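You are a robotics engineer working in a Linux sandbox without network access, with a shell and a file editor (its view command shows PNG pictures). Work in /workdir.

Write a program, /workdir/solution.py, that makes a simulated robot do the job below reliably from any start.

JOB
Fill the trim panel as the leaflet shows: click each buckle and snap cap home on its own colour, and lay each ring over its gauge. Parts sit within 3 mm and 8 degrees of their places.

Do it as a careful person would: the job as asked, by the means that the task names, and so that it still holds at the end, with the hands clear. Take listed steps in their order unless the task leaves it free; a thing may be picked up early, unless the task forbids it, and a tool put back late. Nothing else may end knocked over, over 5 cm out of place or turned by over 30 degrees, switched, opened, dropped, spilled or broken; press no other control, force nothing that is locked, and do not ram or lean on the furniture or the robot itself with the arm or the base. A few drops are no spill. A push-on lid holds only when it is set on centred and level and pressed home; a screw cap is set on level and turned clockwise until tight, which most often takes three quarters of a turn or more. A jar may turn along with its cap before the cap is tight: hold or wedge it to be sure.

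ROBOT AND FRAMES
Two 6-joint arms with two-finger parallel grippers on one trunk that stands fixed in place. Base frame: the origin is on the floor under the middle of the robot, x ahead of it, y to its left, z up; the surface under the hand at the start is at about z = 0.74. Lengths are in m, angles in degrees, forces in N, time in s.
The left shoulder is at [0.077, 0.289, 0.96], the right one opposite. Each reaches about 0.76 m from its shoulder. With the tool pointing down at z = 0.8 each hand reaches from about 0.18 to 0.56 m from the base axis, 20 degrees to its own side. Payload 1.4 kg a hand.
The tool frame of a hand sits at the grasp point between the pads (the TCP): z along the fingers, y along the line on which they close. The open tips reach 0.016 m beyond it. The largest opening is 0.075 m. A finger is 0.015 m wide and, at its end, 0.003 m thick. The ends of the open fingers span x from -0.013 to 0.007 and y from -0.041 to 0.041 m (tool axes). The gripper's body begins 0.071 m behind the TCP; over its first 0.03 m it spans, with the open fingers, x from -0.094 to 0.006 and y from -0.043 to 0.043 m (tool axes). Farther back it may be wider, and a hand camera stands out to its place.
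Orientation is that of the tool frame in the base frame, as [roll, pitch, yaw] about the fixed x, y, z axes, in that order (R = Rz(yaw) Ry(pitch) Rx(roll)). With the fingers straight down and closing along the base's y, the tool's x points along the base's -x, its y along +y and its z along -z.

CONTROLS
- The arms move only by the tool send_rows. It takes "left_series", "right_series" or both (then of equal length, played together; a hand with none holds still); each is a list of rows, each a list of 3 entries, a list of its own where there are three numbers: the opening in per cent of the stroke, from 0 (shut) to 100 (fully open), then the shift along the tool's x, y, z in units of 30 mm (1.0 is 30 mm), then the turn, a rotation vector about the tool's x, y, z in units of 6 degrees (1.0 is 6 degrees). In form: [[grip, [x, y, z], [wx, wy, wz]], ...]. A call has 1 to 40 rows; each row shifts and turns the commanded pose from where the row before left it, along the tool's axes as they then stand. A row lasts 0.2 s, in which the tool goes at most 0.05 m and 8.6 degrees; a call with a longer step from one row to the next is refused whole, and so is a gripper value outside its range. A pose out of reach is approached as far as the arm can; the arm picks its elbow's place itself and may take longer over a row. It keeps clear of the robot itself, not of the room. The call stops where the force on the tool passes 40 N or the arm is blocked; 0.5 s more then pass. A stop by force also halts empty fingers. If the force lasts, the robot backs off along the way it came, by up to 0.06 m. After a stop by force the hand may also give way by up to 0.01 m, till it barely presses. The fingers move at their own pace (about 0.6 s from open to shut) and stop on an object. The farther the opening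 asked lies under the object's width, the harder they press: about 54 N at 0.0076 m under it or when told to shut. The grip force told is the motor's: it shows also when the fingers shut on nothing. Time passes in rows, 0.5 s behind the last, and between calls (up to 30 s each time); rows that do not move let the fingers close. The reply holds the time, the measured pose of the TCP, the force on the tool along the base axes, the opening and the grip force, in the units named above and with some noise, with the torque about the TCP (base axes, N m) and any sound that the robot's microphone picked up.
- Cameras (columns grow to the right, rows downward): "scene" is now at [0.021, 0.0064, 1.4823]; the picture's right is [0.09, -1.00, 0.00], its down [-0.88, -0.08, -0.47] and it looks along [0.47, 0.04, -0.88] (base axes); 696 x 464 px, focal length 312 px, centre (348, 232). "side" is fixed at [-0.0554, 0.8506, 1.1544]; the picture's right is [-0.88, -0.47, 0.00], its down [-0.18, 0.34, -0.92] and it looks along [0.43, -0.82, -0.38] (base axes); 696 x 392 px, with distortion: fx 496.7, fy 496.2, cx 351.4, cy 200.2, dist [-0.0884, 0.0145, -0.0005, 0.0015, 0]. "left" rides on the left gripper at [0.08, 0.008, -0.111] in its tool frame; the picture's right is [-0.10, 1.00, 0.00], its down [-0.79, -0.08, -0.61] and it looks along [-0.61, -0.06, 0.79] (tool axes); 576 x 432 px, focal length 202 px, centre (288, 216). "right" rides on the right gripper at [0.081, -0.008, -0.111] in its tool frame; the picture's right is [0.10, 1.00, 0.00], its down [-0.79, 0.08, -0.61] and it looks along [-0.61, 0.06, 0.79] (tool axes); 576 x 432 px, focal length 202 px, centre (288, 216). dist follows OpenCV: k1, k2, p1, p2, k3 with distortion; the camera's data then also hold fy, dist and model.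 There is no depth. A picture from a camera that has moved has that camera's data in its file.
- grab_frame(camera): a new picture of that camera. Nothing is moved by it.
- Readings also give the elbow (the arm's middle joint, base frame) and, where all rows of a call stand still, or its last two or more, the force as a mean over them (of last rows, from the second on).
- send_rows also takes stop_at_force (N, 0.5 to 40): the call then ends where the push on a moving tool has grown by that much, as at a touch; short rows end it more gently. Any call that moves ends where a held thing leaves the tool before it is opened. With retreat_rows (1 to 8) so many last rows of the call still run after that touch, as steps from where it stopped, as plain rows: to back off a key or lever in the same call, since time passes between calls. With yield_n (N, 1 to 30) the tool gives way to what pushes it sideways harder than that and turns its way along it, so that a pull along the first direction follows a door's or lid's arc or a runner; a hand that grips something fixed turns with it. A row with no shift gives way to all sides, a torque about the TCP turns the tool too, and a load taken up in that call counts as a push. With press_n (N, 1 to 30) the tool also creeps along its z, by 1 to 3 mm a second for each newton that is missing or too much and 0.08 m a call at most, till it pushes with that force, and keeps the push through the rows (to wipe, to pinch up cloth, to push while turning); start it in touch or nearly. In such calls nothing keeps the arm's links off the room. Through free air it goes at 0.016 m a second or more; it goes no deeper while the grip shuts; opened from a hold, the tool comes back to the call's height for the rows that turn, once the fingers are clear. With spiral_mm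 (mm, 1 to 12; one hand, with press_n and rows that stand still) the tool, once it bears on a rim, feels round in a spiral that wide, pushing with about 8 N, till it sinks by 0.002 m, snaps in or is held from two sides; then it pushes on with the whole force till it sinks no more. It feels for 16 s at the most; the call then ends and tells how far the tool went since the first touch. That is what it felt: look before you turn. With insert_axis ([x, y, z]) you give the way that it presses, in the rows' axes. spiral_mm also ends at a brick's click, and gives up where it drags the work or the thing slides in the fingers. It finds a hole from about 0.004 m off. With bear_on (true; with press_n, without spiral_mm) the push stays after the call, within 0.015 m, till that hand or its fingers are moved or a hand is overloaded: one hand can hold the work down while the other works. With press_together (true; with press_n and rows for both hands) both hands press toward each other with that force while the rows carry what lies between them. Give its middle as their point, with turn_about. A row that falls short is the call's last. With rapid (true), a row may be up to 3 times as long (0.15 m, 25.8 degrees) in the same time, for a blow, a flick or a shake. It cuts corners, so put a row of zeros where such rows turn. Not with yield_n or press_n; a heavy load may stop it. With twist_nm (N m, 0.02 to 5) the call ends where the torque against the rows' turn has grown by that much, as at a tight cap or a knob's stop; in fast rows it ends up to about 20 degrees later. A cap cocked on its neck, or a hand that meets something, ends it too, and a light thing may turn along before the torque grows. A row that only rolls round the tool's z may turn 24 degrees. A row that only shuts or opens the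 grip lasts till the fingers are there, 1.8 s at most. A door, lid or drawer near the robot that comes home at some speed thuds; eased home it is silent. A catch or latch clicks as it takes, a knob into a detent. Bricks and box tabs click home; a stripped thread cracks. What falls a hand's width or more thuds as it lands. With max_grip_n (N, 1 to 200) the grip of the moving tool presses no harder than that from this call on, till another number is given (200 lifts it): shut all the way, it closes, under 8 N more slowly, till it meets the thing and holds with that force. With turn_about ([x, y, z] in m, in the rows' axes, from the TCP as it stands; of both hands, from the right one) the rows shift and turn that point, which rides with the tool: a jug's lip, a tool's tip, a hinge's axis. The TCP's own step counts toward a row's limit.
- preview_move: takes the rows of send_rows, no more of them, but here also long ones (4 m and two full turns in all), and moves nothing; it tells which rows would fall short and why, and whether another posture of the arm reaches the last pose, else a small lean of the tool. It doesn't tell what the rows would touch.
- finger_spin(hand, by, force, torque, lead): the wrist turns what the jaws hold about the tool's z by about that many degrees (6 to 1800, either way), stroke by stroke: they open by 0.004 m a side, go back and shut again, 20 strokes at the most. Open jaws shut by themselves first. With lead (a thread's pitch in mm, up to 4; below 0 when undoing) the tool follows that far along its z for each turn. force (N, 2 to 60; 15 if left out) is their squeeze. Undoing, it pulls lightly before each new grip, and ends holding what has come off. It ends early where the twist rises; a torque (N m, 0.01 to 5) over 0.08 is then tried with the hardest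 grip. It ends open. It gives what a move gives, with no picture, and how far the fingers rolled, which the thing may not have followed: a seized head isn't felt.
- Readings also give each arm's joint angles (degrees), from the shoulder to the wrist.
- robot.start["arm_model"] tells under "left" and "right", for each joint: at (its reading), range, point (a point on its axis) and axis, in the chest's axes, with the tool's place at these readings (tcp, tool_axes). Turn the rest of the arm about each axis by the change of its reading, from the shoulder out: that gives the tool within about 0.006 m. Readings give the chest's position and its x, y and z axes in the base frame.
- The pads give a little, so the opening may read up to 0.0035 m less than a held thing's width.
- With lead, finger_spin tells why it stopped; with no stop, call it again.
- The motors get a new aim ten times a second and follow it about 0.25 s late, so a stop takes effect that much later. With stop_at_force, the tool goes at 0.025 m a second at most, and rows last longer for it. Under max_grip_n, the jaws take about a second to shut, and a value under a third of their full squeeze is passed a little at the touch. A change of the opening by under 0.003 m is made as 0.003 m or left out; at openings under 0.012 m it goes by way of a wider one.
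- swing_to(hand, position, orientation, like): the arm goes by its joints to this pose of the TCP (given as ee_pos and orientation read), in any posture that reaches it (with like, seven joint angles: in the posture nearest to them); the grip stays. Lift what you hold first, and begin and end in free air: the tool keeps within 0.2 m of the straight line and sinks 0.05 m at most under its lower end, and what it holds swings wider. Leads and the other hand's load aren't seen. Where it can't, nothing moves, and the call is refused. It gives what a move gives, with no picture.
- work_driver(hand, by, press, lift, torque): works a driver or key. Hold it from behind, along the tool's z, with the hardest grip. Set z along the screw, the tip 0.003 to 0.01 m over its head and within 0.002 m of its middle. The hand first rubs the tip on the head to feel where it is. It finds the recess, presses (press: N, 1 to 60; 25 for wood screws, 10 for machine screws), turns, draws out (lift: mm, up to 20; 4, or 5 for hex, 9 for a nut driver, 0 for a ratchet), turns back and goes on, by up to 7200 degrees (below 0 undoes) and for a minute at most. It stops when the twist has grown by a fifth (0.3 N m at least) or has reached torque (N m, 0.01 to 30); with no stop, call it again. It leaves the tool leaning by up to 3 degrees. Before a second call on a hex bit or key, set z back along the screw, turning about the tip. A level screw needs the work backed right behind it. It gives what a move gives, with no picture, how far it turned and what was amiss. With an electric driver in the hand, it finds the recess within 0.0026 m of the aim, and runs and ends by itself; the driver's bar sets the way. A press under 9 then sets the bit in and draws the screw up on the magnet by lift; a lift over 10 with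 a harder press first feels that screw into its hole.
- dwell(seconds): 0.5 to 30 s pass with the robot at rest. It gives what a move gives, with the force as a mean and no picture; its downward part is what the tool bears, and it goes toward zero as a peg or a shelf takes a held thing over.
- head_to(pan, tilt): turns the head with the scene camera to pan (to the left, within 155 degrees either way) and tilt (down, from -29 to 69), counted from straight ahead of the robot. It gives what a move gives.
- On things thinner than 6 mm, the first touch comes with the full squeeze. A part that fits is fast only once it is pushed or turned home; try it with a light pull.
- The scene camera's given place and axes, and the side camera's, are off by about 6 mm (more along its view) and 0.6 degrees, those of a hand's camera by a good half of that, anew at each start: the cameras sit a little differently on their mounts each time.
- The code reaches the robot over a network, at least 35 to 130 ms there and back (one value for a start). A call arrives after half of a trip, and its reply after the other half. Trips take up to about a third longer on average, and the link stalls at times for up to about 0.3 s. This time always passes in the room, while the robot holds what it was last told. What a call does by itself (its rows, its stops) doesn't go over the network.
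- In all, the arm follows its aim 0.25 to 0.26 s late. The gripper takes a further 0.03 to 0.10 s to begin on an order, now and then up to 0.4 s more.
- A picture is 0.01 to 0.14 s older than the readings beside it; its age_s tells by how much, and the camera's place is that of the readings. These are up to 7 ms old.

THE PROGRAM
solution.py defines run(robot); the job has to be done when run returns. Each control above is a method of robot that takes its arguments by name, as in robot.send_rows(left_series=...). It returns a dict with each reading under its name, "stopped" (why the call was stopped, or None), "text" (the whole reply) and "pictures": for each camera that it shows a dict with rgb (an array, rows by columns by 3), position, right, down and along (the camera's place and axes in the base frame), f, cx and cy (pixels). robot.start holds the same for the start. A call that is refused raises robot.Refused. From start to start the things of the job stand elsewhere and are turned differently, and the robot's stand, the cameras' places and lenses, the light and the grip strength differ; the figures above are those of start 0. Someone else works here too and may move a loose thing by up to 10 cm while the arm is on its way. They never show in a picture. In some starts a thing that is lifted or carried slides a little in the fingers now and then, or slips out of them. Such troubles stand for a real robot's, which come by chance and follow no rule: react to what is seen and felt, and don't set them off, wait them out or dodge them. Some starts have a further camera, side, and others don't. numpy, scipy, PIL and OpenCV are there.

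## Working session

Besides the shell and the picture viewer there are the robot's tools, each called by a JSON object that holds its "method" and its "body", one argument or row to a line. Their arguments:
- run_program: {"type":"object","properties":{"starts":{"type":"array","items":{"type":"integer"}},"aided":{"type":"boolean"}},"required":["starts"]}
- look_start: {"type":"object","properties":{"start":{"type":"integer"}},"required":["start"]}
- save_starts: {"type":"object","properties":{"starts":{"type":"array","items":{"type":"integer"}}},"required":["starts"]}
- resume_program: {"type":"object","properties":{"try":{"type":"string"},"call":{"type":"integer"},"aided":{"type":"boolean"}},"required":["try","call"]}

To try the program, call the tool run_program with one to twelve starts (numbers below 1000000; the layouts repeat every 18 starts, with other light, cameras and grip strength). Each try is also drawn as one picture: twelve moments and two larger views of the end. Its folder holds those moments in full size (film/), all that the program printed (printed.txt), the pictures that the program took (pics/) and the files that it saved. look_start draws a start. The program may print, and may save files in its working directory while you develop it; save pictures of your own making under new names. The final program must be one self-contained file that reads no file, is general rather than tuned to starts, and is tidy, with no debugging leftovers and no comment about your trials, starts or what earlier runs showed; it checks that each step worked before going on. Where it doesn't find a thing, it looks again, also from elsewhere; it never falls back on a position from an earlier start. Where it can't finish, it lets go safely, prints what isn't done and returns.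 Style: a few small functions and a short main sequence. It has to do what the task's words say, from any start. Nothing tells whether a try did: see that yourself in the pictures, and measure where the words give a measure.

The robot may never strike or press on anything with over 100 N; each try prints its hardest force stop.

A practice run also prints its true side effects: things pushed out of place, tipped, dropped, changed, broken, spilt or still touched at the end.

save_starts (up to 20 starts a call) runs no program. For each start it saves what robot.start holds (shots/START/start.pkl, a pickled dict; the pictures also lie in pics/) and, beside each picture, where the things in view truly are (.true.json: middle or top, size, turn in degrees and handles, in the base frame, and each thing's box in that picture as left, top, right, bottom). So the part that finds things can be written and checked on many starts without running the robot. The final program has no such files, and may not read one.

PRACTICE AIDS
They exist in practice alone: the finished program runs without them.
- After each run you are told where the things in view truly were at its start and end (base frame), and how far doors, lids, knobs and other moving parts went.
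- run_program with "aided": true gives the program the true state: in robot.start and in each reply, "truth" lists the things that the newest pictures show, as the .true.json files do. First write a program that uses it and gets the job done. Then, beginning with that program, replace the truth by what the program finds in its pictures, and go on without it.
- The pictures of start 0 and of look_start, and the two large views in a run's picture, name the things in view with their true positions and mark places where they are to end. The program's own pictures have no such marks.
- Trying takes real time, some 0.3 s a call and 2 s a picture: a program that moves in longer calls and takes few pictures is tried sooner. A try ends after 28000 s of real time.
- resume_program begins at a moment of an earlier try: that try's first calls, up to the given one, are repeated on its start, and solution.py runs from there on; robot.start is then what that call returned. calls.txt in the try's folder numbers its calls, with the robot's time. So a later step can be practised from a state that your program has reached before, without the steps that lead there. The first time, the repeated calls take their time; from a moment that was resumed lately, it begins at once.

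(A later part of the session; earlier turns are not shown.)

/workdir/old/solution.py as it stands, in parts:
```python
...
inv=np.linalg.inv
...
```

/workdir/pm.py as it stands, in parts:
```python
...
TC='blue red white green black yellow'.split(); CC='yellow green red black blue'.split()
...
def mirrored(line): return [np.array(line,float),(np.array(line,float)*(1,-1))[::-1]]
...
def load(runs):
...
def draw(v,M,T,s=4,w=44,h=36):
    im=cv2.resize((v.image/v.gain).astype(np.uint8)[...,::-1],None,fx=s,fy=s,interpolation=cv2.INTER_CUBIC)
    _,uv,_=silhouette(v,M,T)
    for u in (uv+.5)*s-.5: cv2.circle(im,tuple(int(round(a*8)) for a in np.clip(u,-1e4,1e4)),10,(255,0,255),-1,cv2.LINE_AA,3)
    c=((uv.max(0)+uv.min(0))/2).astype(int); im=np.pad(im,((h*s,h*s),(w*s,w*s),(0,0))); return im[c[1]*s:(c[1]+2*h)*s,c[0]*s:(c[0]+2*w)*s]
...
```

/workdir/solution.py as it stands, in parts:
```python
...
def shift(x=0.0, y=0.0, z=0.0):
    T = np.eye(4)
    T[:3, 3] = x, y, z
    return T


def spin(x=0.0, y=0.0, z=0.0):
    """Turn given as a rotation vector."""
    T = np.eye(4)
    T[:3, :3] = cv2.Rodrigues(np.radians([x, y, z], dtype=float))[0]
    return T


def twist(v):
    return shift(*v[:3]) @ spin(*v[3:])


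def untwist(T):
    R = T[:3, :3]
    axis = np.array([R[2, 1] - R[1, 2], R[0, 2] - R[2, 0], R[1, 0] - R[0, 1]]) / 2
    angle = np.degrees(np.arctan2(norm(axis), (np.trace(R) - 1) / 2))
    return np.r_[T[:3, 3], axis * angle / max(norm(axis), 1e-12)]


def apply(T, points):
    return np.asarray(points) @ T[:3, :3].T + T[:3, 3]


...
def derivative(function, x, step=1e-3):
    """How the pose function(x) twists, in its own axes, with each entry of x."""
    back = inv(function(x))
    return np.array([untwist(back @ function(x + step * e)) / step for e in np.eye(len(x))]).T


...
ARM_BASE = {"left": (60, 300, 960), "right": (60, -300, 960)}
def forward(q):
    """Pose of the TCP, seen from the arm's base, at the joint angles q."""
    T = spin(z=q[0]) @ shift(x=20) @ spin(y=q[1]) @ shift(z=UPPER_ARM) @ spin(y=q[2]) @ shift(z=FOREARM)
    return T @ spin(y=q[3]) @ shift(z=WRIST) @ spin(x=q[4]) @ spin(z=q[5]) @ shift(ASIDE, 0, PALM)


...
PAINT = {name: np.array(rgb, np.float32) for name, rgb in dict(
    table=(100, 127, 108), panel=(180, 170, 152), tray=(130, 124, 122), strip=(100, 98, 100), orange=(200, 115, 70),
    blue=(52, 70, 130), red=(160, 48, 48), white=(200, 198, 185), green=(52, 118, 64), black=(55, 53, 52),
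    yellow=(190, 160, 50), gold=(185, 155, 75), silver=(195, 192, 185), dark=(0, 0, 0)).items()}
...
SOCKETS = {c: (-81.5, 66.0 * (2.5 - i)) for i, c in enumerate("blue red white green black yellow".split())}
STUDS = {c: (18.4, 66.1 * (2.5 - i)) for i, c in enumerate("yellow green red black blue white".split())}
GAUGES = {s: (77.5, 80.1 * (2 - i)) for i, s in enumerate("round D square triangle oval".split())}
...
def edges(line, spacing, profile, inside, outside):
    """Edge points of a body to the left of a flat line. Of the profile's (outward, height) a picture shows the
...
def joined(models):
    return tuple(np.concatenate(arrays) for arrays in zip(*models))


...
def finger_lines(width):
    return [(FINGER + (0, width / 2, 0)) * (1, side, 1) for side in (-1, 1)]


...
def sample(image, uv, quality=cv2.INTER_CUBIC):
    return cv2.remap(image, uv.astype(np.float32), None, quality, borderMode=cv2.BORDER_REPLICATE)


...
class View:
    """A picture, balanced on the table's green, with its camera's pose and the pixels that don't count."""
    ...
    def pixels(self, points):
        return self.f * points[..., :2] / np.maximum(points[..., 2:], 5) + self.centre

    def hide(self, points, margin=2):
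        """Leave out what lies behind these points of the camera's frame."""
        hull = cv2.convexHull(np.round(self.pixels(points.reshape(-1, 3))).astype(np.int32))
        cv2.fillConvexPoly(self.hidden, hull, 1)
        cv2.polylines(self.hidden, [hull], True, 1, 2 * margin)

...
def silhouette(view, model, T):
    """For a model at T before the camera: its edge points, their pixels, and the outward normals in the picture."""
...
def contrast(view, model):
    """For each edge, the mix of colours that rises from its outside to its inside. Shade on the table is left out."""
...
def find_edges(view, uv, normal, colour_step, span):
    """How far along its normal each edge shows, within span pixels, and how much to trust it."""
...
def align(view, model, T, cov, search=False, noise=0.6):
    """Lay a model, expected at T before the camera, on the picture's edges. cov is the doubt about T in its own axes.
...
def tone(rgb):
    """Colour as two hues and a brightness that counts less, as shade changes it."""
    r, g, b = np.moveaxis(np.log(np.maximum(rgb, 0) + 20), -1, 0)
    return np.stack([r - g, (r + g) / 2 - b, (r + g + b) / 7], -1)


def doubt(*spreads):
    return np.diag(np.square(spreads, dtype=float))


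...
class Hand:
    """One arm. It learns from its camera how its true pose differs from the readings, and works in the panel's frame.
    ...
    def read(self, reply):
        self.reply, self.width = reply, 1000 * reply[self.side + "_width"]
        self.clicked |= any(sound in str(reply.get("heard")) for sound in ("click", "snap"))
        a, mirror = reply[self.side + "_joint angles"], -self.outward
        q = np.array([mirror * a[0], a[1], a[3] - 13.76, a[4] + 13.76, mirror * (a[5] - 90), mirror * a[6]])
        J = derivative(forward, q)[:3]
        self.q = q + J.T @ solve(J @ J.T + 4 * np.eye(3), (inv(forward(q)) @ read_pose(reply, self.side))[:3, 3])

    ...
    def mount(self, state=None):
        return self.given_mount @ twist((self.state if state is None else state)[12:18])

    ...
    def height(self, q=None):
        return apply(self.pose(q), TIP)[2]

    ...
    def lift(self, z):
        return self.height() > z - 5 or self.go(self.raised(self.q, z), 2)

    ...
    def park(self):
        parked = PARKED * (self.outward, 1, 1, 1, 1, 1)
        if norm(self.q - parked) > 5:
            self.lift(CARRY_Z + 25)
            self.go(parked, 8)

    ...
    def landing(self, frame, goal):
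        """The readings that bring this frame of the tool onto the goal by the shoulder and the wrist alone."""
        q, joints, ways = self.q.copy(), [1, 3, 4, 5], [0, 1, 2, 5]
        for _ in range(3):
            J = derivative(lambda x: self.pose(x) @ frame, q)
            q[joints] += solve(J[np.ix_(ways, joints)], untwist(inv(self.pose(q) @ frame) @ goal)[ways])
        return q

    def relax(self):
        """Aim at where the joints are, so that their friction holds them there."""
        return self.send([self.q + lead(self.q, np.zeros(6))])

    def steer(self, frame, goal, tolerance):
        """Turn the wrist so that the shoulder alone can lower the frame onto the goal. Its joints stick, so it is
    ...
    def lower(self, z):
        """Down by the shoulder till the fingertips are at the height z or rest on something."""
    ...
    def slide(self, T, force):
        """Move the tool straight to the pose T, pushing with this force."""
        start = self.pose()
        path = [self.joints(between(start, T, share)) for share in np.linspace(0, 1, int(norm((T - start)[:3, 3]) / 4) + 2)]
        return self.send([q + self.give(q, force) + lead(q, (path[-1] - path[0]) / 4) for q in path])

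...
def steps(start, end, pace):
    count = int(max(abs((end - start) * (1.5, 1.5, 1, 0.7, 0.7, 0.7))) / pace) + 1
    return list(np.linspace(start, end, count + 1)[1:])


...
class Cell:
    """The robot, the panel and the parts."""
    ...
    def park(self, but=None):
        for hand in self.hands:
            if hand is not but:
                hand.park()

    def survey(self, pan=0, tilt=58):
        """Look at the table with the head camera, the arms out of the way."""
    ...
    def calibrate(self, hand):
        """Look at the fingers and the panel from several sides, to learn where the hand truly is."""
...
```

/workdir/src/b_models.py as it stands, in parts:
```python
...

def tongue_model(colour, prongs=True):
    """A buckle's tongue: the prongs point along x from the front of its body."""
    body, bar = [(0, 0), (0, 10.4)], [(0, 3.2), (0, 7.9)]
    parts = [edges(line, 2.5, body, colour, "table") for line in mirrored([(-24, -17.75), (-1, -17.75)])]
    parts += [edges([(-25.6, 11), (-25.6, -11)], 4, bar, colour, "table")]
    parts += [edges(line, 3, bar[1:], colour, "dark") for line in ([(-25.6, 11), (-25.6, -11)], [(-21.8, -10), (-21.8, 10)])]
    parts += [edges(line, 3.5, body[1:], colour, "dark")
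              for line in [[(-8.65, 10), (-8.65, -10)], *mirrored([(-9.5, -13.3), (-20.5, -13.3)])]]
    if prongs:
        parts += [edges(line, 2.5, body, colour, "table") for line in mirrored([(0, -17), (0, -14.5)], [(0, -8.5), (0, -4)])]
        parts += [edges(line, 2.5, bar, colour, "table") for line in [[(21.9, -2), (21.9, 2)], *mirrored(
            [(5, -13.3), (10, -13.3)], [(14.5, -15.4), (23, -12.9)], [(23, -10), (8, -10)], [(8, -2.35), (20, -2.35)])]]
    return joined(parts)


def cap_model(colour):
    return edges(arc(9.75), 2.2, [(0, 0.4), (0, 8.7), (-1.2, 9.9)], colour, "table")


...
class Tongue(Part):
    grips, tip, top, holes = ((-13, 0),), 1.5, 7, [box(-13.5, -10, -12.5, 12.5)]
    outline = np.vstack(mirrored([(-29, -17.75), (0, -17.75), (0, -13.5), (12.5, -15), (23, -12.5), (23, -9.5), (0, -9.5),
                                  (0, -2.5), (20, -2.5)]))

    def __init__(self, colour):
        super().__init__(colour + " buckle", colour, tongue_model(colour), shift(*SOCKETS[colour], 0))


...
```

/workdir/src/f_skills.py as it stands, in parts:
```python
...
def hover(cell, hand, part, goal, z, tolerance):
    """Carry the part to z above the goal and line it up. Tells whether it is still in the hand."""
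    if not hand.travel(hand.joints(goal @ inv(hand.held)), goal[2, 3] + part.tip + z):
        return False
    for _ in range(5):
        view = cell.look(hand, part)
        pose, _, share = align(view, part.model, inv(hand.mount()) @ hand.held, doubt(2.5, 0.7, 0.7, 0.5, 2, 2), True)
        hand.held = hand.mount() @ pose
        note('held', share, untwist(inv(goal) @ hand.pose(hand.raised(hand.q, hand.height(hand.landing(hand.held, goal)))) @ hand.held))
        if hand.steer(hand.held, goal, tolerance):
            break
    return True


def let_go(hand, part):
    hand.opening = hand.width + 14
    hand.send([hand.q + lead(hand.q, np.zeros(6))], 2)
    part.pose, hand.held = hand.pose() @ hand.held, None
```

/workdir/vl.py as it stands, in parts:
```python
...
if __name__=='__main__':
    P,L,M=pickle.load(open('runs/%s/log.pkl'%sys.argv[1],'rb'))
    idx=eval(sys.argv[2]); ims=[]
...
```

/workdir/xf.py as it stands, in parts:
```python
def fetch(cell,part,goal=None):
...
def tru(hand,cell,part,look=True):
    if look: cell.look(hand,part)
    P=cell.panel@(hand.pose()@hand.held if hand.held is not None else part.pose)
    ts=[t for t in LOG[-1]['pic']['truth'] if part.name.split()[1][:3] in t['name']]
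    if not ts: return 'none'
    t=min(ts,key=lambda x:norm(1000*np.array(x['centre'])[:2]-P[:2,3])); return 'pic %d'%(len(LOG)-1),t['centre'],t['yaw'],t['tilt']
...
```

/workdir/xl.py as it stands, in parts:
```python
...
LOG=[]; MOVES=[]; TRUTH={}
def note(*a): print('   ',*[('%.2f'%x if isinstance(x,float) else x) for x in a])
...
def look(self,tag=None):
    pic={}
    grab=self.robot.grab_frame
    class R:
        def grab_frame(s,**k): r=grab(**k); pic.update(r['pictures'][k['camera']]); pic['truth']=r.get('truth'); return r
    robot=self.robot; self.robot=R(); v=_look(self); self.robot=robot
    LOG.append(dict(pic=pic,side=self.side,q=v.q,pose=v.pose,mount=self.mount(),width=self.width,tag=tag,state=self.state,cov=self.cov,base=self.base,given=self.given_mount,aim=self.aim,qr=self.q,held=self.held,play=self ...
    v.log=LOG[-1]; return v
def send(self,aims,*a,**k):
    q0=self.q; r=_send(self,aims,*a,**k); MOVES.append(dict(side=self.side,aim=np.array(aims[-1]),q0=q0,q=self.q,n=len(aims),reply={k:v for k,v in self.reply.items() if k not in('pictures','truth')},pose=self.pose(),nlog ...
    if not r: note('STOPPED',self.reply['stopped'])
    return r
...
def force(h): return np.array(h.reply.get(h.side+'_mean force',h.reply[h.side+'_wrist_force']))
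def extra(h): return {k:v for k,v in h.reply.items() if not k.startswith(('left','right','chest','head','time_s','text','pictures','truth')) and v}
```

```bash
cd /workdir; head -75 runs/022_start0/printed.txt | cut -c1-170
```

```text
blue buckle left cost 0.6 tilt 8 pic 8
    shut [-0.02  0.72  0.11  0.22  0.12  0.32] -5.75 35.00
    picked True 35.00
    held 0.92 [-0.87  0.42 -0.05  0.   -0.17 -0.02]
    held 0.94 [-0.59  0.5  -0.03 -0.05  0.51  0.05]
    held 0.95 [-1.15  0.01 -0.07 -0.23  0.83 -0.09]
    held 0.95 [-1.57 -0.28 -0.09 -0.27  1.07 -0.18]
    held 0.95 [-1.91  0.02 -0.11 -0.19  1.39 -0.13]
    down [-31.68  -1.18   2.17  -0.14   0.95  -0.38] [-5.3  2.   7.5] ('pic 17', [0.334, 0.215, 0.754], -90.0, 91)
    down [-29.67  -0.77   2.52  -0.03   0.56  -0.24] [ 1.4 -0.1 -0.4]
    -14 [-22.23  -0.16   1.94   0.19   1.12  -0.16] [-7.3 -0.6  7.2] {} ('pic 18', [0.342, 0.213, 0.754], -90.0, 90)
    -3 [-7.97 -0.29  2.17  0.04  1.23 -0.34] [-5.8  0.2  6.3] {} ('pic 19', [0.357, 0.214, 0.754], -90.0, 90)
    f 2 [-4.24 -1.21  3.32 -0.02  0.55 -0.42] [-4.42  0.23 -1.45] {} ('pic 20', [0.361, 0.214, 0.754], -90.0, 91)
    f 4 [-3.62 -0.41  2.99  0.12  0.46 -0.32] [-3.46 -0.39 -5.65] {} ('pic 21', [0.361, 0.214, 0.754], -90.0, 91)
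    f 6 [-3.11 -0.54  2.85  0.1   0.4  -0.33] [-7.33 -0.01 -7.41] {} ('pic 22', [0.361, 0.214, 0.754], -90.0, 91)
    f 9 [-2.3  -0.42  3.06  0.16  0.24 -0.33] [-9.42  0.2  -7.8 ] {} ('pic 23', [0.361, 0.214, 0.754], -90.0, 91)
    STOPPED stopped in row 3 (left hand): the arm was blocked; the commanded pose is now the measured one
    f 12 [-3.96 -0.36  2.62  0.22  0.58 -0.4 ] [-11.03  -0.38  -8.16] {'stopped': 'stopped in row 3 (left hand): the arm was blocked; the commanded pose is now the measur
    ('pic 25', [0.361, 0.215, 0.754], -90.0, 90)
red buckle left cost 0.3 tilt 8 pic 26
    shut [ 1.61 -0.2   0.02  0.15 -0.5   0.41] -5.94 35.00
    picked True 35.00
    held 0.84 [ 2.98  1.6   0.19  0.09 -2.08 -0.44]
    held 0.86 [-0.69  0.14 -0.04 -0.32  0.14 -0.32]
    down [-25.65  -2.14   9.08  -1.05  -1.39  -0.2 ] [-6.7  2.3  7.8] ('pic 32', [0.338, 0.146, 0.762], -90.0, 92)
    down [-25.32  -2.79   9.5   -1.14  -1.48  -0.25] [-6.7  2.3  7.8]
    -14 [-24.07  -2.1   10.85   0.02   2.33  -0.19] [-9.7  0.7 13.2] {'stops so far': 1} ('pic 33', [0.338, 0.146, 0.763], -90.0, 88)
    -3 [-24.53  -1.96  11.63   0.02   4.57  -0.98] [-11.7  -1.8  12.9] {'stops so far': 1} ('pic 34', [0.339, 0.146, 0.764], -91.0, 86)
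    f 2 [-9.05 -7.23 14.84 -0.49  1.62 -1.02] [-4.85  1.06  0.88] {'stops so far': 1} ('pic 35', [0.357, 0.142, 0.767], -91.0, 90)
    f 4 [ 25.89 -14.38  22.95  -1.2   -5.03  -0.4 ] [-0.42 -0.86 -3.43] {'stops so far': 1} ('pic 36', [0.39, 0.135, 0.775], -90.0, 96)
    f 6 [ 72.75 -20.44  38.76  -2.56 -14.2    1.31] [-0.67 -0.5  -3.77] {'stops so far': 1} ('pic 37', [0.436, 0.128, 0.791], -89.0, 105)
    f 9 [136.85 -25.48  76.89  -4.75 -27.52   4.64] [ 0.24 -0.64 -3.53] {'stops so far': 1} ('pic 38', [0.499, 0.123, 0.83], -86.0, 118)
    f 12 [205.35 -22.15 139.33  -7.97 -43.8    9.77] [ 0.26 -0.72 -3.57] {'stops so far': 1} ('pic 39', [0.566, 0.126, 0.892], -84.0, 134)
    f 15 [258.13  -8.39 217.62 -11.48 -60.    15.8 ] [-0.08 -0.49 -3.64] {'stops so far': 1} ('pic 40', [0.618, 0.139, 0.971], -82.0, 146)
    f 18 [290.52  13.28 281.53 -14.6  -72.34  21.29] [-2.19  0.12 -2.43] {'stops so far': 1} ('pic 41', [0.649, 0.16, 1.035], -82.0, 152)
    ('pic 42', [0.637, 0.073, 0.748], -1.0, 90)
white buckle left cost 4.1 tilt 32 pic 43
    shut [ 0.68  0.32  0.05 -0.49  0.06  0.03] -5.63 34.80
    picked True 34.80
    held 0.82 [-0.03  0.32 -0.    0.18 -0.99 -1.58]
    held 0.86 [ 0.08 -0.19  0.   -0.65 -1.06 -1.26]
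    held 0.83 [-0.13  0.13 -0.   -1.23 -1.61 -0.5 ]
    down [-27.74   0.5    1.1   -1.02  -2.44  -0.17] [-5.   3.3  6.1] ('pic 49', [0.339, 0.081, 0.754], -87.0, 91)
    down [-25.7   -1.27   3.05  -1.32  -2.71  -0.06] [-1.6  1.3 -0.4]
    -14 [-5.74 -0.02  3.23  0.31 -1.93 -0.01] [-4.4  4.2  2.1] {'stops so far': 1} ('pic 50', [0.359, 0.082, 0.754], -87.0, 90)
    -3 [-4.53  0.92  2.58  0.67 -0.23 -0.67] [-9.   4.4  6.1] {'stops so far': 1} ('pic 51', [0.36, 0.083, 0.754], -87.0, 89)
    f 2 [-4.45  0.17  2.89  0.7  -0.27 -0.94] [-6.18  0.94 -0.95] {'stops so far': 1} ('pic 52', [0.361, 0.083, 0.754], -88.0, 89)
    f 4 [-3.67  0.39  3.42  0.79 -0.4  -1.06] [-5.15 -0.82 -5.15] {'stops so far': 1} ('pic 53', [0.361, 0.083, 0.754], -88.0, 89)
    f 6 [-3.62  0.78  3.25  0.93 -0.37 -1.22] [-6.82 -1.47 -6.36] {'stops so far': 1} ('pic 54', [0.361, 0.083, 0.754], -88.0, 89)
    f 9 [-3.7   1.19  2.88  0.99 -0.3  -1.21] [-7.68 -2.2  -7.45] {'stops so far': 1} ('pic 55', [0.361, 0.083, 0.754], -88.0, 89)
    f 12 [-3.43  1.42  2.88  1.03 -0.33 -1.18] [-10.06  -3.63  -9.71] {'stops so far': 1} ('pic 56', [0.361, 0.083, 0.754], -88.0, 89)
    STOPPED stopped in row 3 (left hand): the arm was blocked; the commanded pose is now the measured one
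    f 15 [-4.54  0.89  2.4   1.   -0.04 -1.52] [-13.73  -2.92 -10.22] {'stopped': 'stopped in row 3 (left hand): the arm was blocked; the commanded pose is now the measur
    ('pic 58', [0.361, 0.083, 0.754], -89.0, 90)
yellow cap left cost 0.1 tilt 8 pic 59
    shut [ 0.43  0.58 -0.29  0.04 -0.05  0.45] -6.82 18.50
    picked True 18.50
    held 0.87 [ 2.45  4.03  0.03  0.3  -0.91  1.13]
    held 0.93 [ 0.99 -0.77  0.02 -1.35 -0.64 -0.35]
    held 0.93 [-0.15  0.06 -0.   -1.09 -0.6  -0.29]
    down [ 0.82  0.5   5.92 -1.05 -0.88 -0.25] [-2.1  0.4  2.9] ('pic 65', [0.464, 0.216, 0.762], -37.0, 1)
    f 4 [-0.03  0.17  1.51 -1.07 -0.78 -0.26] [ 0.59 -1.44  3.23] {'stops so far': 2}
    f 7 [ 0.28  0.12  0.62 -1.03 -0.86 -0.29] [ 1.33 -0.55  9.07] {'stops so far': 2}
    f 10 [ 0.07 -0.03 -0.81 -1.04 -0.91 -0.3 ] [ 0.89 -0.78 12.54] {'heard': 'snap', 'stops so far': 2}
    ('pic 66', [0.463, 0.215, 0.756], -37.0, 0)
green cap left cost 0.4 tilt 12 pic 67
    shut [ 2.79  0.29  6.51 -0.76  1.53  0.17] 0.07 18.50
    picked True 18.50
    held 1.00 [ 3.74  6.08  0.01  0.19 -0.46  0.83]
    held 0.50 [-12.01  -0.51   0.42  -1.81  -0.13   0.56]
    held 0.36 [-10.5   -0.73   0.8   -2.25  -3.53   0.67]
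    held 0.43 [-8.77  0.85  0.96 -2.2  -6.66  0.08]
    held 0.43 [-7.26  1.23  0.98 -2.34 -8.85  0.04]
    down [-1.64  0.55  0.15 -2.79 -9.79  0.08] [-3.6  0.   2.3] ('pic 75', [0.498, 0.137, 0.765], 133.0, 8)
    f 4 [-9.    1.07 -8.75 -2.7  -8.3   0.12] [-0.65 -0.66  2.13] {'stops so far': 2}
```

```bash
cd /workdir; cat > t.py <<'EOF'
from solution import *
P,L,M=pickle.load(open('runs/022_start0/log.pkl','rb'))
tiles=[]
for i,(y0,x0) in ((17,(160,238)),(19,(160,238)),(23,(160,238)),(25,(120,238)),(56,(160,238)),(59,(300,238))):
    l=L[i]; s=5; im=cv2.resize(l['pic']['rgb'][y0:y0+100,x0:x0+100,::-1],None,fx=s,fy=s,interpolation=cv2.INTER_CUBIC); tiles.append(im)
l=L[65]; v=View(l['pic'],l['pose']); u=v.pixels(apply(inv(v.pose),(-81,165,6))).astype(int); print(u)
l=L[49]; v=View(l['pic'],l['pose']); u=v.pixels(apply(inv(v.pose),(-81,165,6))).astype(int); print(u)
tiles[-1]=cv2.resize(l['pic']['rgb'][u[1]-50:u[1]+50,u[0]-50:u[0]+50,::-1],None,fx=s,fy=s,interpolation=cv2.INTER_CUBIC)
cv2.imwrite('v/a.png',np.vstack([np.hstack(tiles[:3]),np.hstack(tiles[3:])]))
EOF
python t.py
```

```text
[200  23]
[438 206]
```

View /workdir/v/a.png

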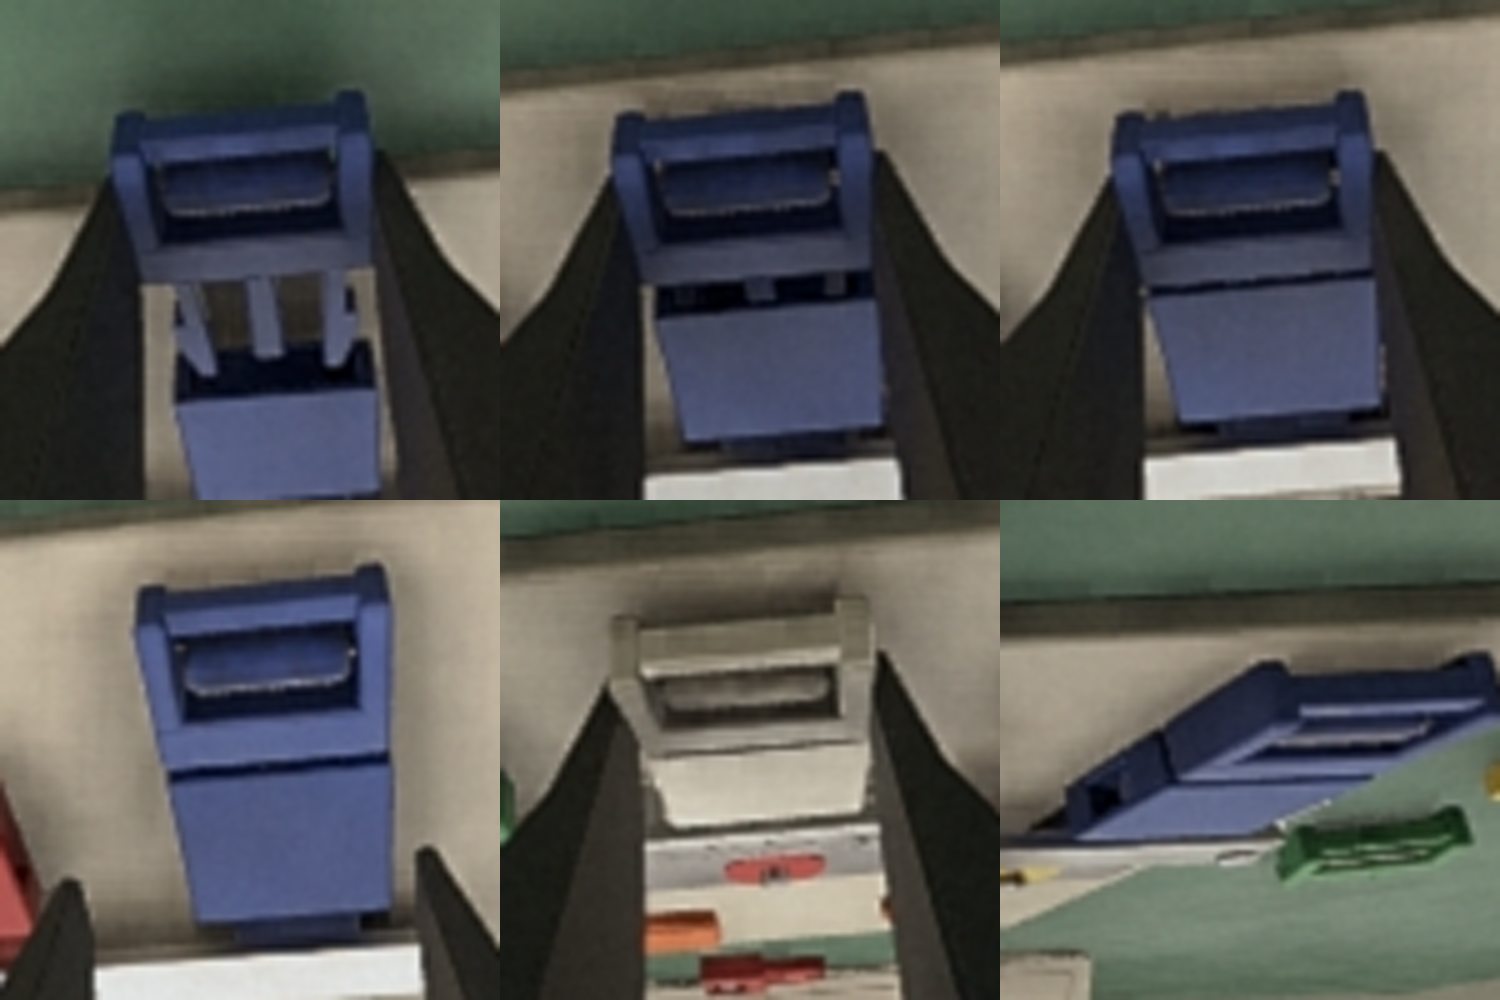

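```bash
cd /workdir; cat src/*.py xl.py > solution.py; cat > pm3.py <<'EOF'
from solution import *
from pm import draw
def tongue(g,c):
    body=[(0,g['z0']),(0,g['z1'])]; prong=[(0,6-g['p']),(0,6+g['p'])]; P=[]
    for l in mirrored([(-24,-g['w']),(-1,-g['w'])]): P.append(edges(l,2.5,body,c,'table'))
    P.append(edges([(g['xr'],11),(g['xr'],-11)],4,[(0,12-g['zb']),(0,g['zb'])],c,'table'))
    P.append(edges([(g['xr'],11),(g['xr'],-11)],3,[(0,g['zb'])],c,'dark'))
    P.append(edges([(g['xb'],-10),(g['xb'],10)],3,[(0,g['zb'])],c,'dark'))
    P.append(edges([(g['xw'],10),(g['xw'],-10)],3,[(0,g['z1'])],c,'dark'))
    for l in mirrored([(-9.5,-g['yw']),(-20.5,-g['yw'])]): P.append(edges(l,4,[(0,g['z1'])],c,'dark'))
    for l in mirrored([(0,-17),(0,-14.5)],[(0,-8.5),(0,-4)]): P.append(edges(l,2.5,body,c,'table'))
    for l in mirrored([(5,-g['o']),(10,-g['o'])],[(14.5,-g['b0']),(22,-g['b1'])],[(22,-g['i']),(8,-g['i'])],[(8,-g['c']),(19,-g['c'])]): P.append(edges(l,2.5,prong,c,'table'))
    P.append(edges([(g['xc'],-1),(g['xc'],1)],1,prong,c,'table'))
    for l in mirrored([(g['xs'],-14),(g['xs'],-17)]): P.append(edges(l,1.5,body,c,'table'))
    return joined(P)
g=dict(z0=0.3,z1=11.7,p=2.4,w=17.7,xr=-25.5,zb=9,xb=-21.7,xw=-8.6,yw=13.2,o=13.2,b0=15.4,b1=13.1,i=9.9,c=2.4,xc=21.7,xs=-26)
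W=[]
for r in ('022_start0','021_start0','020_start0'):
    P,L,M=pickle.load(open('runs/%s/log.pkl'%r,'rb'))
    Pt=shift(444.6,49.8,748)@spin(z=-0.2)
    for i,l in enumerate(L):
        if not any(p and s>0.8 for p,_,s,_ in l['fits']) or (r[:3]=='020' and i>4) or (r[:3]=='022' and i>59): continue
        v=View(l['pic'],l['pose']); v.hidden[280:,130:460]=1
        for line in finger_lines(l['width']): v.hide(apply(inv(l['mount']),line),3)
        for t in l['pic']['truth']:
            if 'tongue' not in t['name'] or t['centre'][2] not in(0.746,0.754) or (t['centre'][2]==0.754 and t['centre'][0]>0.336): continue
            T=inv(Pt)@shift(*1000*np.array(t['centre']))@spin(z=t['yaw']+90)@shift(3,0,-6); p=apply(inv(v.pose),T[:3,3]); uv=v.pixels(p)
            if norm(p)<230 and p[2]>80 and 50<uv[0]<526 and 40<uv[1]<280:
                rgb=sample(v.image,v.pixels(apply(inv(v.pose)@T,[[(-4,0,12),(-4,8,12),(-4,-8,12)]])))[0].mean(0)
                c=min(TC,key=lambda c:norm(tone(PAINT[c])-tone(rgb))); W.append(dict(v=v,c=c,P=inv(v.pose)@T,i=(r[:3],i)))
print(len(W)); names=list(g); g0=dict(g); cov=doubt(3,3,0.6,.3,.3,1)
for it in range(5):
    H=np.eye(len(g))/.7**2; b=-H@np.array([g[n]-g0[n] for n in names]); R=[]
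    for w in W:
        v=w['v']; M=tongue(g,w['c']); w['T'],_,w['sh']=align(v,M,w['P'],cov,it==0); T=w['T']
        if it==0: w['P']=w['P']@twist(untwist(inv(w['P'])@T)*(1,1,0,0,0,1))
        if w['sh']<.7: continue
        pts,uv,n=silhouette(v,M,T); d,tr,_=find_edges(v,uv,n,contrast(v,M),2); ww=tr/(1+(d/.5)**2)/.5**2; R+=list(d[tr>.3])
        Jp=np.array([((silhouette(v,M,T@twist(e*1e-3))[1]-uv)*n).sum(1)/1e-3 for e in np.eye(6)]).T
        Js=np.array([((silhouette(v,tongue({**g,k:g[k]+.002},w['c']),T)[1]-uv)*n).sum(1)/.002 for k in names]).T; Js=np.clip(Js,-3,3)
        A=Jp.T@(Jp*ww[:,None])+inv(cov); B=Jp.T@(Js*ww[:,None]); rp=Jp.T@(ww*d)-inv(cov)@untwist(inv(w['P'])@T)
        H+=Js.T@(Js*ww[:,None])-B.T@solve(A,B); b+=Js.T@(ww*d)-B.T@solve(A,rp)
    for k,dx in zip(names,solve(H,b)): g[k]+=dx
    print({k:round(float(x),2) for k,x in g.items()},'mad',np.median(np.abs(R)).round(2))
for w in W[::2]: print(w['i'],w['c'],untwist(inv(w['P'])@align(w['v'],tongue(g,w['c']),w['P'],doubt(4,4,4,2,2,2))[0]),round(w['sh'],2))
ims=[draw(w['v'],tongue(g,w['c']),w['T']) for w in W[::max(1,len(W)//15)][:15]]; ims+=[ims[0]*0]*(15-len(ims)); cv2.imwrite('v/a.png',np.vstack([np.hstack(ims[i:i+5]) for i in range(0,15,5)]))
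EOF
python pm3.py
```

```text
65
{'z0': 0.85, 'z1': 11.34, 'p': 2.79, 'w': 17.78, 'xr': -25.51, 'zb': 8.63, 'xb': -21.83, 'xw': -8.55, 'yw': 13.38, 'o': 13.32, 'b0': 15.45, 'b1': 13.14, 'i': 9.93, 'c': 2.23, 'xc': 21.96, 'xs': -25.7} mad 0.23
{'z0': 1.04, 'z1': 11.29, 'p': 2.89, 'w': 17.81, 'xr': -25.52, 'zb': 8.62, 'xb': -21.87, 'xw': -8.52, 'yw': 13.43, 'o': 13.32, 'b0': 15.49, 'b1': 13.21, 'i': 9.92, 'c': 2.17, 'xc': 21.95, 'xs': -25.62} mad 0.12
{'z0': 1.06, 'z1': 11.27, 'p': 2.92, 'w': 17.82, 'xr': -25.54, 'zb': 8.63, 'xb': -21.9, 'xw': -8.52, 'yw': 13.44, 'o': 13.32, 'b0': 15.49, 'b1': 13.23, 'i': 9.9, 'c': 2.16, 'xc': 21.93, 'xs': -25.59} mad 0.11
{'z0': 1.06, 'z1': 11.26, 'p': 2.92, 'w': 17.83, 'xr': -25.56, 'zb': 8.63, 'xb': -21.92, 'xw': -8.51, 'yw': 13.44, 'o': 13.32, 'b0': 15.49, 'b1': 13.23, 'i': 9.9, 'c': 2.16, 'xc': 21.92, 'xs': -25.59} mad 0.11
{'z0': 1.04, 'z1': 11.25, 'p': 2.93, 'w': 17.83, 'xr': -25.57, 'zb': 8.63, 'xb': -21.93, 'xw': -8.51, 'yw': 13.44, 'o': 13.32, 'b0': 15.49, 'b1': 13.23, 'i': 9.89, 'c': 2.15, 'xc': 21.91, 'xs': -25.58} mad 0.11
('022', 3) red [ 0.31  0.05 -0.28 -0.24 -0.47 -0.36] 0.91
('022', 8) black [-0.13  0.2   0.08  0.18 -0.27 -0.23] 0.77
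('022', 9) red [-0.59 -1.44 -1.25 -0.76 -0.14 -0.57] 0.87
('022', 10) blue [ 0.66 -0.05 -0.1  -0.36 -0.11  0.19] 0.93
('022', 10) black [-0.18  0.36 -0.4  -0.12 -0.34  0.09] 0.77
('022', 11) red [-0.48 -0.81 -0.69 -0.65 -0.01 -0.55] 0.87
('022', 12) red [-0.1  -0.27  0.11  0.29 -0.    0.02] 0.98
('022', 13) white [ 0.31 -0.02 -0.05  0.03  0.04 -0.34] 0.94
('022', 14) white [-0.29 -0.27  0.61  0.1  -0.13 -0.26] 0.96
('022', 15) white [ 0.02 -0.16  0.21  0.02 -0.02 -0.45] 0.95
('022', 16) white [ 0.31 -0.04  0.01 -0.01 -0.12 -0.4 ] 0.94
('022', 17) red [ 0.2  -0.04 -0.45  0.11 -0.14 -0.38] 0.98
('022', 18) red [ 0.07 -0.16 -0.45  0.09 -0.26 -0.31] 0.99
('022', 19) red [ 0.09 -0.07 -0.4   0.07 -0.28 -0.13] 1.0
('022', 20) red [-0.13 -0.32  0.05  0.06  0.   -0.02] 1.0
('022', 21) red [ 0.04 -0.15 -0.33  0.14 -0.25 -0.11] 1.0
('022', 22) red [ 0.06 -0.16 -0.27  0.09 -0.3  -0.26] 0.99
('022', 23) red [-0.02 -0.26 -0.3  -0.03 -0.23 -0.2 ] 0.99
('022', 24) red [-0.01 -0.21 -0.27  0.04 -0.14 -0.2 ] 0.99
('022', 25) red [ 0.11 -0.03 -0.34 -0.03 -0.28 -0.14] 1.0
('022', 26) red [0.2  0.05 0.68 0.18 0.05 0.05] 1.0
('022', 26) yellow [-0.42  0.09  1.05 -0.3   0.33  0.02] 1.0
('022', 27) black [-0.13 -0.06 -0.16  0.32  0.9   0.19] 0.92
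('022', 28) red [ 0.52 -0.01  0.18 -0.16 -0.04  0.11] 0.98
('022', 28) yellow [-1.11  0.1   1.28 -0.41  0.21 -0.58] 0.91
('022', 29) black [ 0.3   0.07 -0.51  0.29  0.53  0.06] 0.9
('021', 3) red [ 0.16 -0.07 -0.15 -0.23 -0.24 -0.28] 0.91
('021', 4) yellow [ 0.4  -0.05  0.6  -0.12 -0.27 -0.29] 0.92
('021', 6) red [ 0.58  0.25 -0.2   0.22 -0.02  0.49] 1.0
('021', 7) red [-0.21 -0.36 -0.03  0.14 -0.03 -0.17] 0.97
('021', 9) yellow [ 0.38 -0.04  0.02  0.06  0.03  0.54] 1.0
('021', 10) green [ 0.35  0.19  0.13  0.29  0.04 -0.74] 0.92
('020', 3) red [ 0.29  0.05 -0.31 -0.08 -0.44 -0.28] 0.94
```

View /workdir/v/a.png

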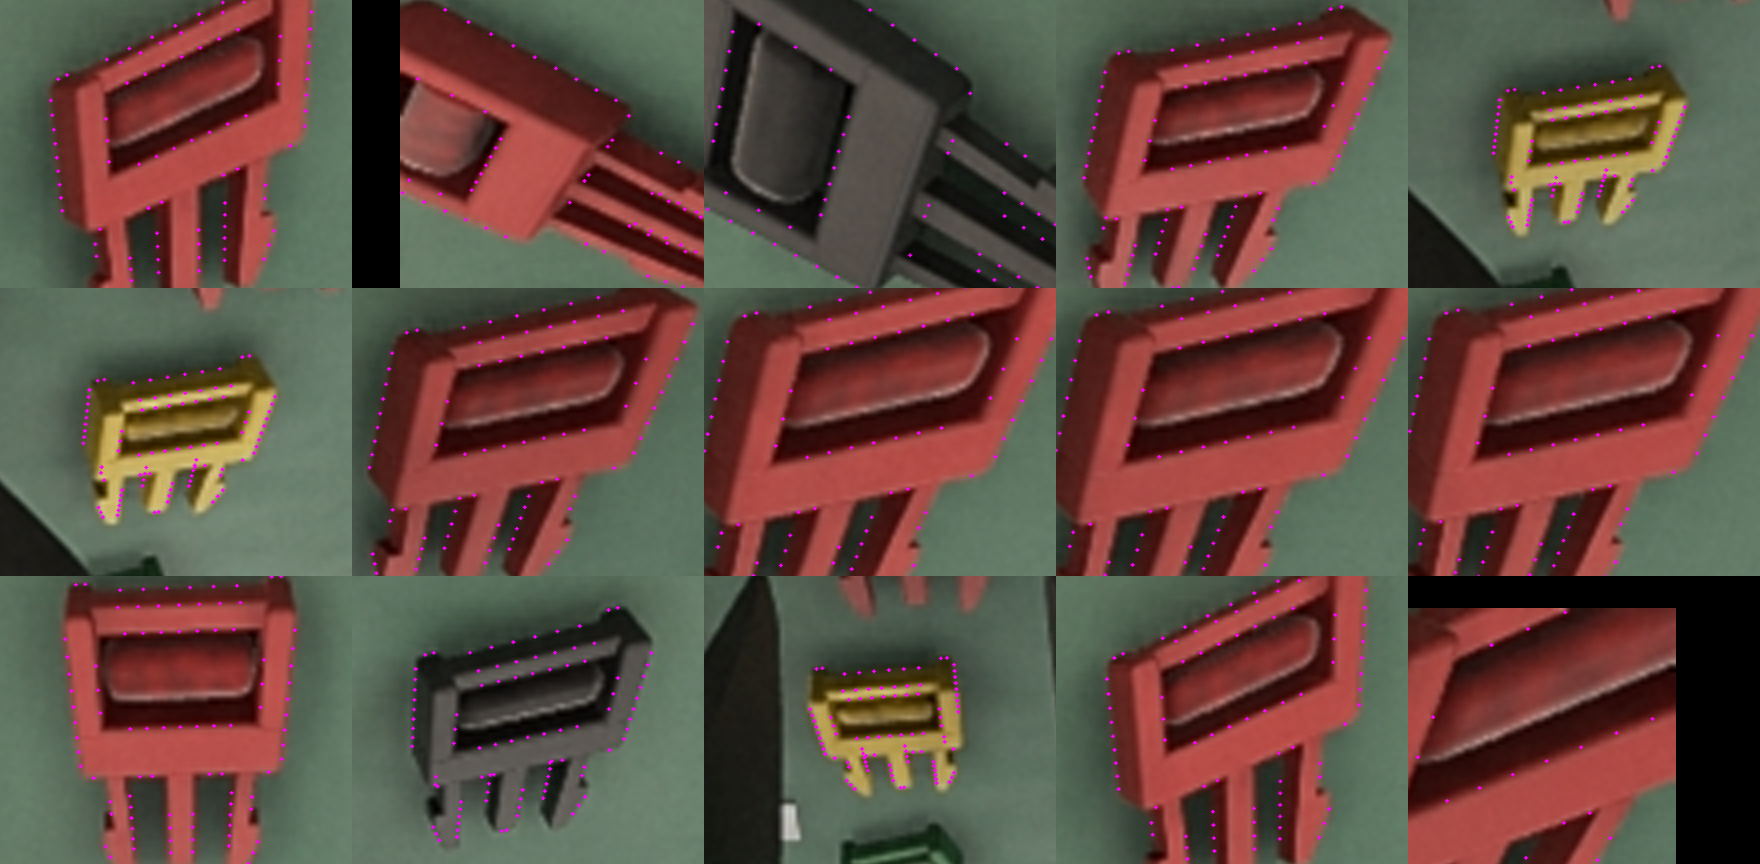

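```bash
cd /workdir; python - <<'EOF'
s=open('src/b_models.py').read()
a=s.index('def tongue_model'); b=s.index('def cap_model')
s=s[:a]+'''def tongue_model(colour):
    """A buckle's tongue: the prongs point along x from the front of its body."""
    body, bar = [(0, 1), (0, 11.25)], [(0, 3.2), (0, 8.8)]
    rear, window = [(-25.6, 11), (-25.6, -11)], [[(-8.5, 10), (-8.5, -10)], *mirrored([(-9.5, -13.4), (-20.5, -13.4)])]
    sides = mirrored([(-25.6, -14), (-25.6, -17)], [(-24, -17.8), (-1, -17.8)], [(0, -17), (0, -14.5)], [(0, -8.5), (0, -4)])
    prongs = mirrored([(5, -13.3), (10, -13.3)], [(14.5, -15.5), (22, -13.2)], [(22, -9.9), (8, -9.9)], [(8, -2.2), (19, -2.2)])
    return joined([*(edges(line, 2.5, body, colour, "table") for line in sides),
                   *(edges(line, 2.5, bar, colour, "table") for line in [rear, [(21.9, -1), (21.9, 1)], *prongs]),
                   *(edges(line, 3, bar[1:], colour, "dark") for line in (rear, [(-21.9, -10), (-21.9, 10)])),
                   *(edges(line, 3.5, body[1:], colour, "dark") for line in window)])


'''+s[b:]
s=s.replace("[(-29, -17.75), (0, -17.75), (0, -13.5), (12.5, -15), (23, -12.5), (23, -9.5), (0, -9.5),","[(-28, -17.8), (0, -17.8), (0, -13.5), (12.5, -15), (24, -12.5), (24, -9.5), (0, -9.5),").replace("(0, -2.5), (20, -2.5)]","(0, -2.5), (21, -2.5)]").replace("((-13, 0),), 1.5, 7,","((-13, 0),), 1.5, 7.5,")
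open('src/b_models.py','w').write(s)
EOF
cat src/*.py xl.py > solution.py; cat > t.py <<'EOF'
from solution import *
P,L,M=pickle.load(open('runs/022_start0/log.pkl','rb'))
def torque(m):
    s=m['side']; r=m['reply']; q=m['q']; T=forward(q); J=derivative(forward,q)
    F=np.array(r.get(s+'_mean force',r[s+'_wrist_force'])); N=np.array(r[s+'_wrist_torque'])
    return -(np.degrees(J[:3].T@T[:3,:3].T@F)/1000+J[3:].T@T[:3,:3].T@N)
K=np.array([80,80,80,12,10,10])*np.pi/180
for side,a,b in (('left',0,17),('left',26,32),('left',43,49),('left',59,76),('right',0,9),('right',77,130)):
    ms=[m for m in M if m['side']==side and a<=m['nlog']<=b and abs(m['aim']-m['q']).max()<3]
    lag=np.array([m['aim']-m['q'] for m in ms]); tq=np.array([torque(m) for m in ms])
    print(side,a,b,len(ms),'offset',np.median(tq/K-lag,0),'sd',np.std(tq/K-lag,0))
ms=[m for m in M if m['side']=='left' and m['nlog']<24]; lag=np.array([m['aim']-m['q'] for m in ms]); tq=np.array([torque(m) for m in ms])
for j in range(6): p=np.polyfit(lag[:,j],tq[:,j],1); print(j,p[0]*180/np.pi,p[1],np.std(tq[:,j]-np.polyval(p,lag[:,j]))/p[0])
EOF
python t.py
```

```text
left 0 17 54 offset [-0.08 -0.14  0.13 -0.13  0.34 -0.09] sd [0.15 0.76 0.42 3.41 0.81 0.42]
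left 26 32 28 offset [-0.05 -0.33 -0.25 -2.69  0.08 -0.3 ] sd [0.24 0.65 0.4  2.81 0.73 0.26]
left 43 49 43 offset [ 0.06 -0.41 -0.47 -2.86 -0.12 -0.17] sd [0.15 0.52 0.32 2.26 0.72 0.47]
left 59 76 95 offset [ 0.25 -0.41 -0.28 -1.6  -0.68 -0.06] sd [0.18 0.87 0.88 3.94 0.53 0.29]
right 0 9 7 offset [-0.15  1.33  0.43  4.62 -0.37  0.36] sd [0.31 1.94 0.75 8.98 1.05 0.67]
right 77 130 331 offset [-0.71 -0.9  -0.06 -0.82 -0.46  0.17] sd [0.3  0.92 1.22 4.07 1.05 0.48]
0 51.42690173377319 -0.10040508269812083 0.1961472173702029
1 33.776413388836396 -0.22455277600918505 1.1940428296294658
2 93.57665138431494 0.2963429052400896 0.33105296761571024
3 12.079094553454041 -0.10347740243360233 3.219838660202382
4 8.966584939578222 0.04399865609626107 0.9685071138866008
5 8.385740726418813 -0.016237253253773485 0.4692946949092708
```

```bash
cd /workdir; cat >> xl.py <<'EOF'
class Counting:
    def __init__(s,robot): s.r=robot; s.start=robot.start; s.Refused=robot.Refused; s.n=0
    def __getattr__(s,k):
        f=getattr(s.r,k)
        def call(**a): s.n+=1; return f(**a)
        return call
import copy,os
def checkpoint(cell,label,**more):
    r=cell.robot; cell.robot=None; reps=[h.reply for h in cell.hands]; sc=cell.scene
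    for h in cell.hands: h.robot=None; h.reply={k:v for k,v in h.reply.items() if k!='pictures'}
    st=dict(cell={k:v for k,v in cell.__dict__.items() if k not in('hands','parts','scene')},scene=sc.__dict__,hands=[h.__dict__ for h in cell.hands],parts=[dict(pose=p.pose,done=p.done,mirages=p.mirages) for p in cell.parts],more=more)
    pickle.dump(st,open('ck%04d.pkl'%r.n,'wb')); print('CHECKPOINT',r.n,label); cell.robot=r
    for h in cell.hands: h.robot=r
def restore(robot,run,n):
    st=pickle.load(open('/workdir/runs/%s/ck%04d.pkl'%(run,n),'rb')); cell=Cell.__new__(Cell); cell.__dict__.update(st['cell']); cell.robot=robot; robot.n=n
    cell.scene=View.__new__(View); cell.scene.__dict__.update(st['scene']); cell.hands=[Hand.__new__(Hand) for _ in 'lr']
    for h,d in zip(cell.hands,st['hands']): h.__dict__.update(d); h.robot=robot
    cell.parts=[*map(Tongue, SOCKETS), *map(Cap, STUDS), *map(Ring, GAUGES)]
    for p,d in zip(cell.parts,st['parts']): p.__dict__.update(d)
    return cell,st['more']
EOF
python - <<'EOF'
s=open('/workdir/src/f_skills.py').read()
s=s.replace('''    for _ in range(5):
        view = cell.look(hand, part)
        pose, _, share = align(view, part.model, inv(hand.mount()) @ hand.held, doubt(2.5, 0.7, 0.7, 0.5, 2, 2), True)''','''    taken = hand.held
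    for _ in range(5):
        view = cell.look(hand, part)
        pose, _, share = align(view, part.model, inv(hand.mount()) @ taken, doubt(2.5, 0.7, 0.7, 0.5, 2, 2), True)''')
open('/workdir/src/f_skills.py','w').write(s)
EOF
cat > x6.py <<'EOF'
def centre(h,label):
    q=h.q.copy(); d=np.array([2,-2,-2,-4,4,4.]); L=[]
    for k in (2,1,0,1,2,1,0): h.send(steps(h.aim,q+d*k*1.5,1.5)); L.append(h.aim-h.q)
    print(label,h.side,np.mean([L[1],L[5],L[3],L[3]],0),np.mean([L[2],L[4],L[6],L[4]],0))
def sync(h,q):
    T=shift(*ARM_BASE[h.side])@forward(q); R=T[:3,:3]
    rpy=np.degrees([np.arctan2(R[2,1],R[2,2]),-np.arcsin(R[2,0]),np.arctan2(R[1,0],R[0,0])])
    h.read(h.robot.swing_to(hand=h.side,position=(T[:3,3]/1000).tolist(),orientation=rpy.tolist())); h.aim=q.copy(); print('swung',h.q-q,h.reply['text'][:150])
def run(robot):
    robot=Counting(robot); cell=Cell(robot); cell.survey()
    try:
        for h in cell.hands: centre(h,'start'); sync(h,h.q+(2,0,0,0,0,0)); centre(h,'synced')
        for h in cell.hands: cell.calibrate(h)
        for part in [cell.parts[i] for i in (0,)]:
            hand,B=fetch(cell,part)
            hand.clicked=False; rel=lambda: untwist(inv(B)@hand.pose()@hand.held)
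            start=B@shift(x=-33)
            hover(cell,hand,part,start,6,0.6); hand.lower(hand.height(hand.landing(hand.held,start)))
            note('down',rel(),force(hand),tru(hand,cell,part)); hand.steer(hand.held,start,0.6); note('down',rel(),force(hand))
            for x in (-14,2):
                hand.slide(B@shift(x=x)@inv(hand.held),(0.5,0,-1.5)); note(x,rel(),force(hand),extra(hand),tru(hand,cell,part))
            checkpoint(cell,'in socket',B=B)
            q=hand.q.copy()
            for f in [9,13,17,21,25]:
                give=hand.give(q,(f,0,-2)); t=hand.reply['time_s']
                ok=hand.send([q+give,q+give,q+give*3/f],1)
                note('f',f,rel(),force(hand),extra(hand),hand.reply['time_s']-t)
                if not ok or hand.clicked: break
            note(tru(hand,cell,part))
            hand.relax(); let_go(hand,part); hand.lift(30); note(tru(hand,cell,part)); part.done=True
        cell.park()
        for h in cell.hands: centre(h,'after'); sync(h,h.q+(2,0,0,0,0,0)); centre(h,'synced')
    finally: pickle.dump((cell.panel,LOG,MOVES),open('log.pkl','wb'))
EOF
cat src/*.py xl.py xf.py x6.py > solution.py
```

```text
(no output)
```

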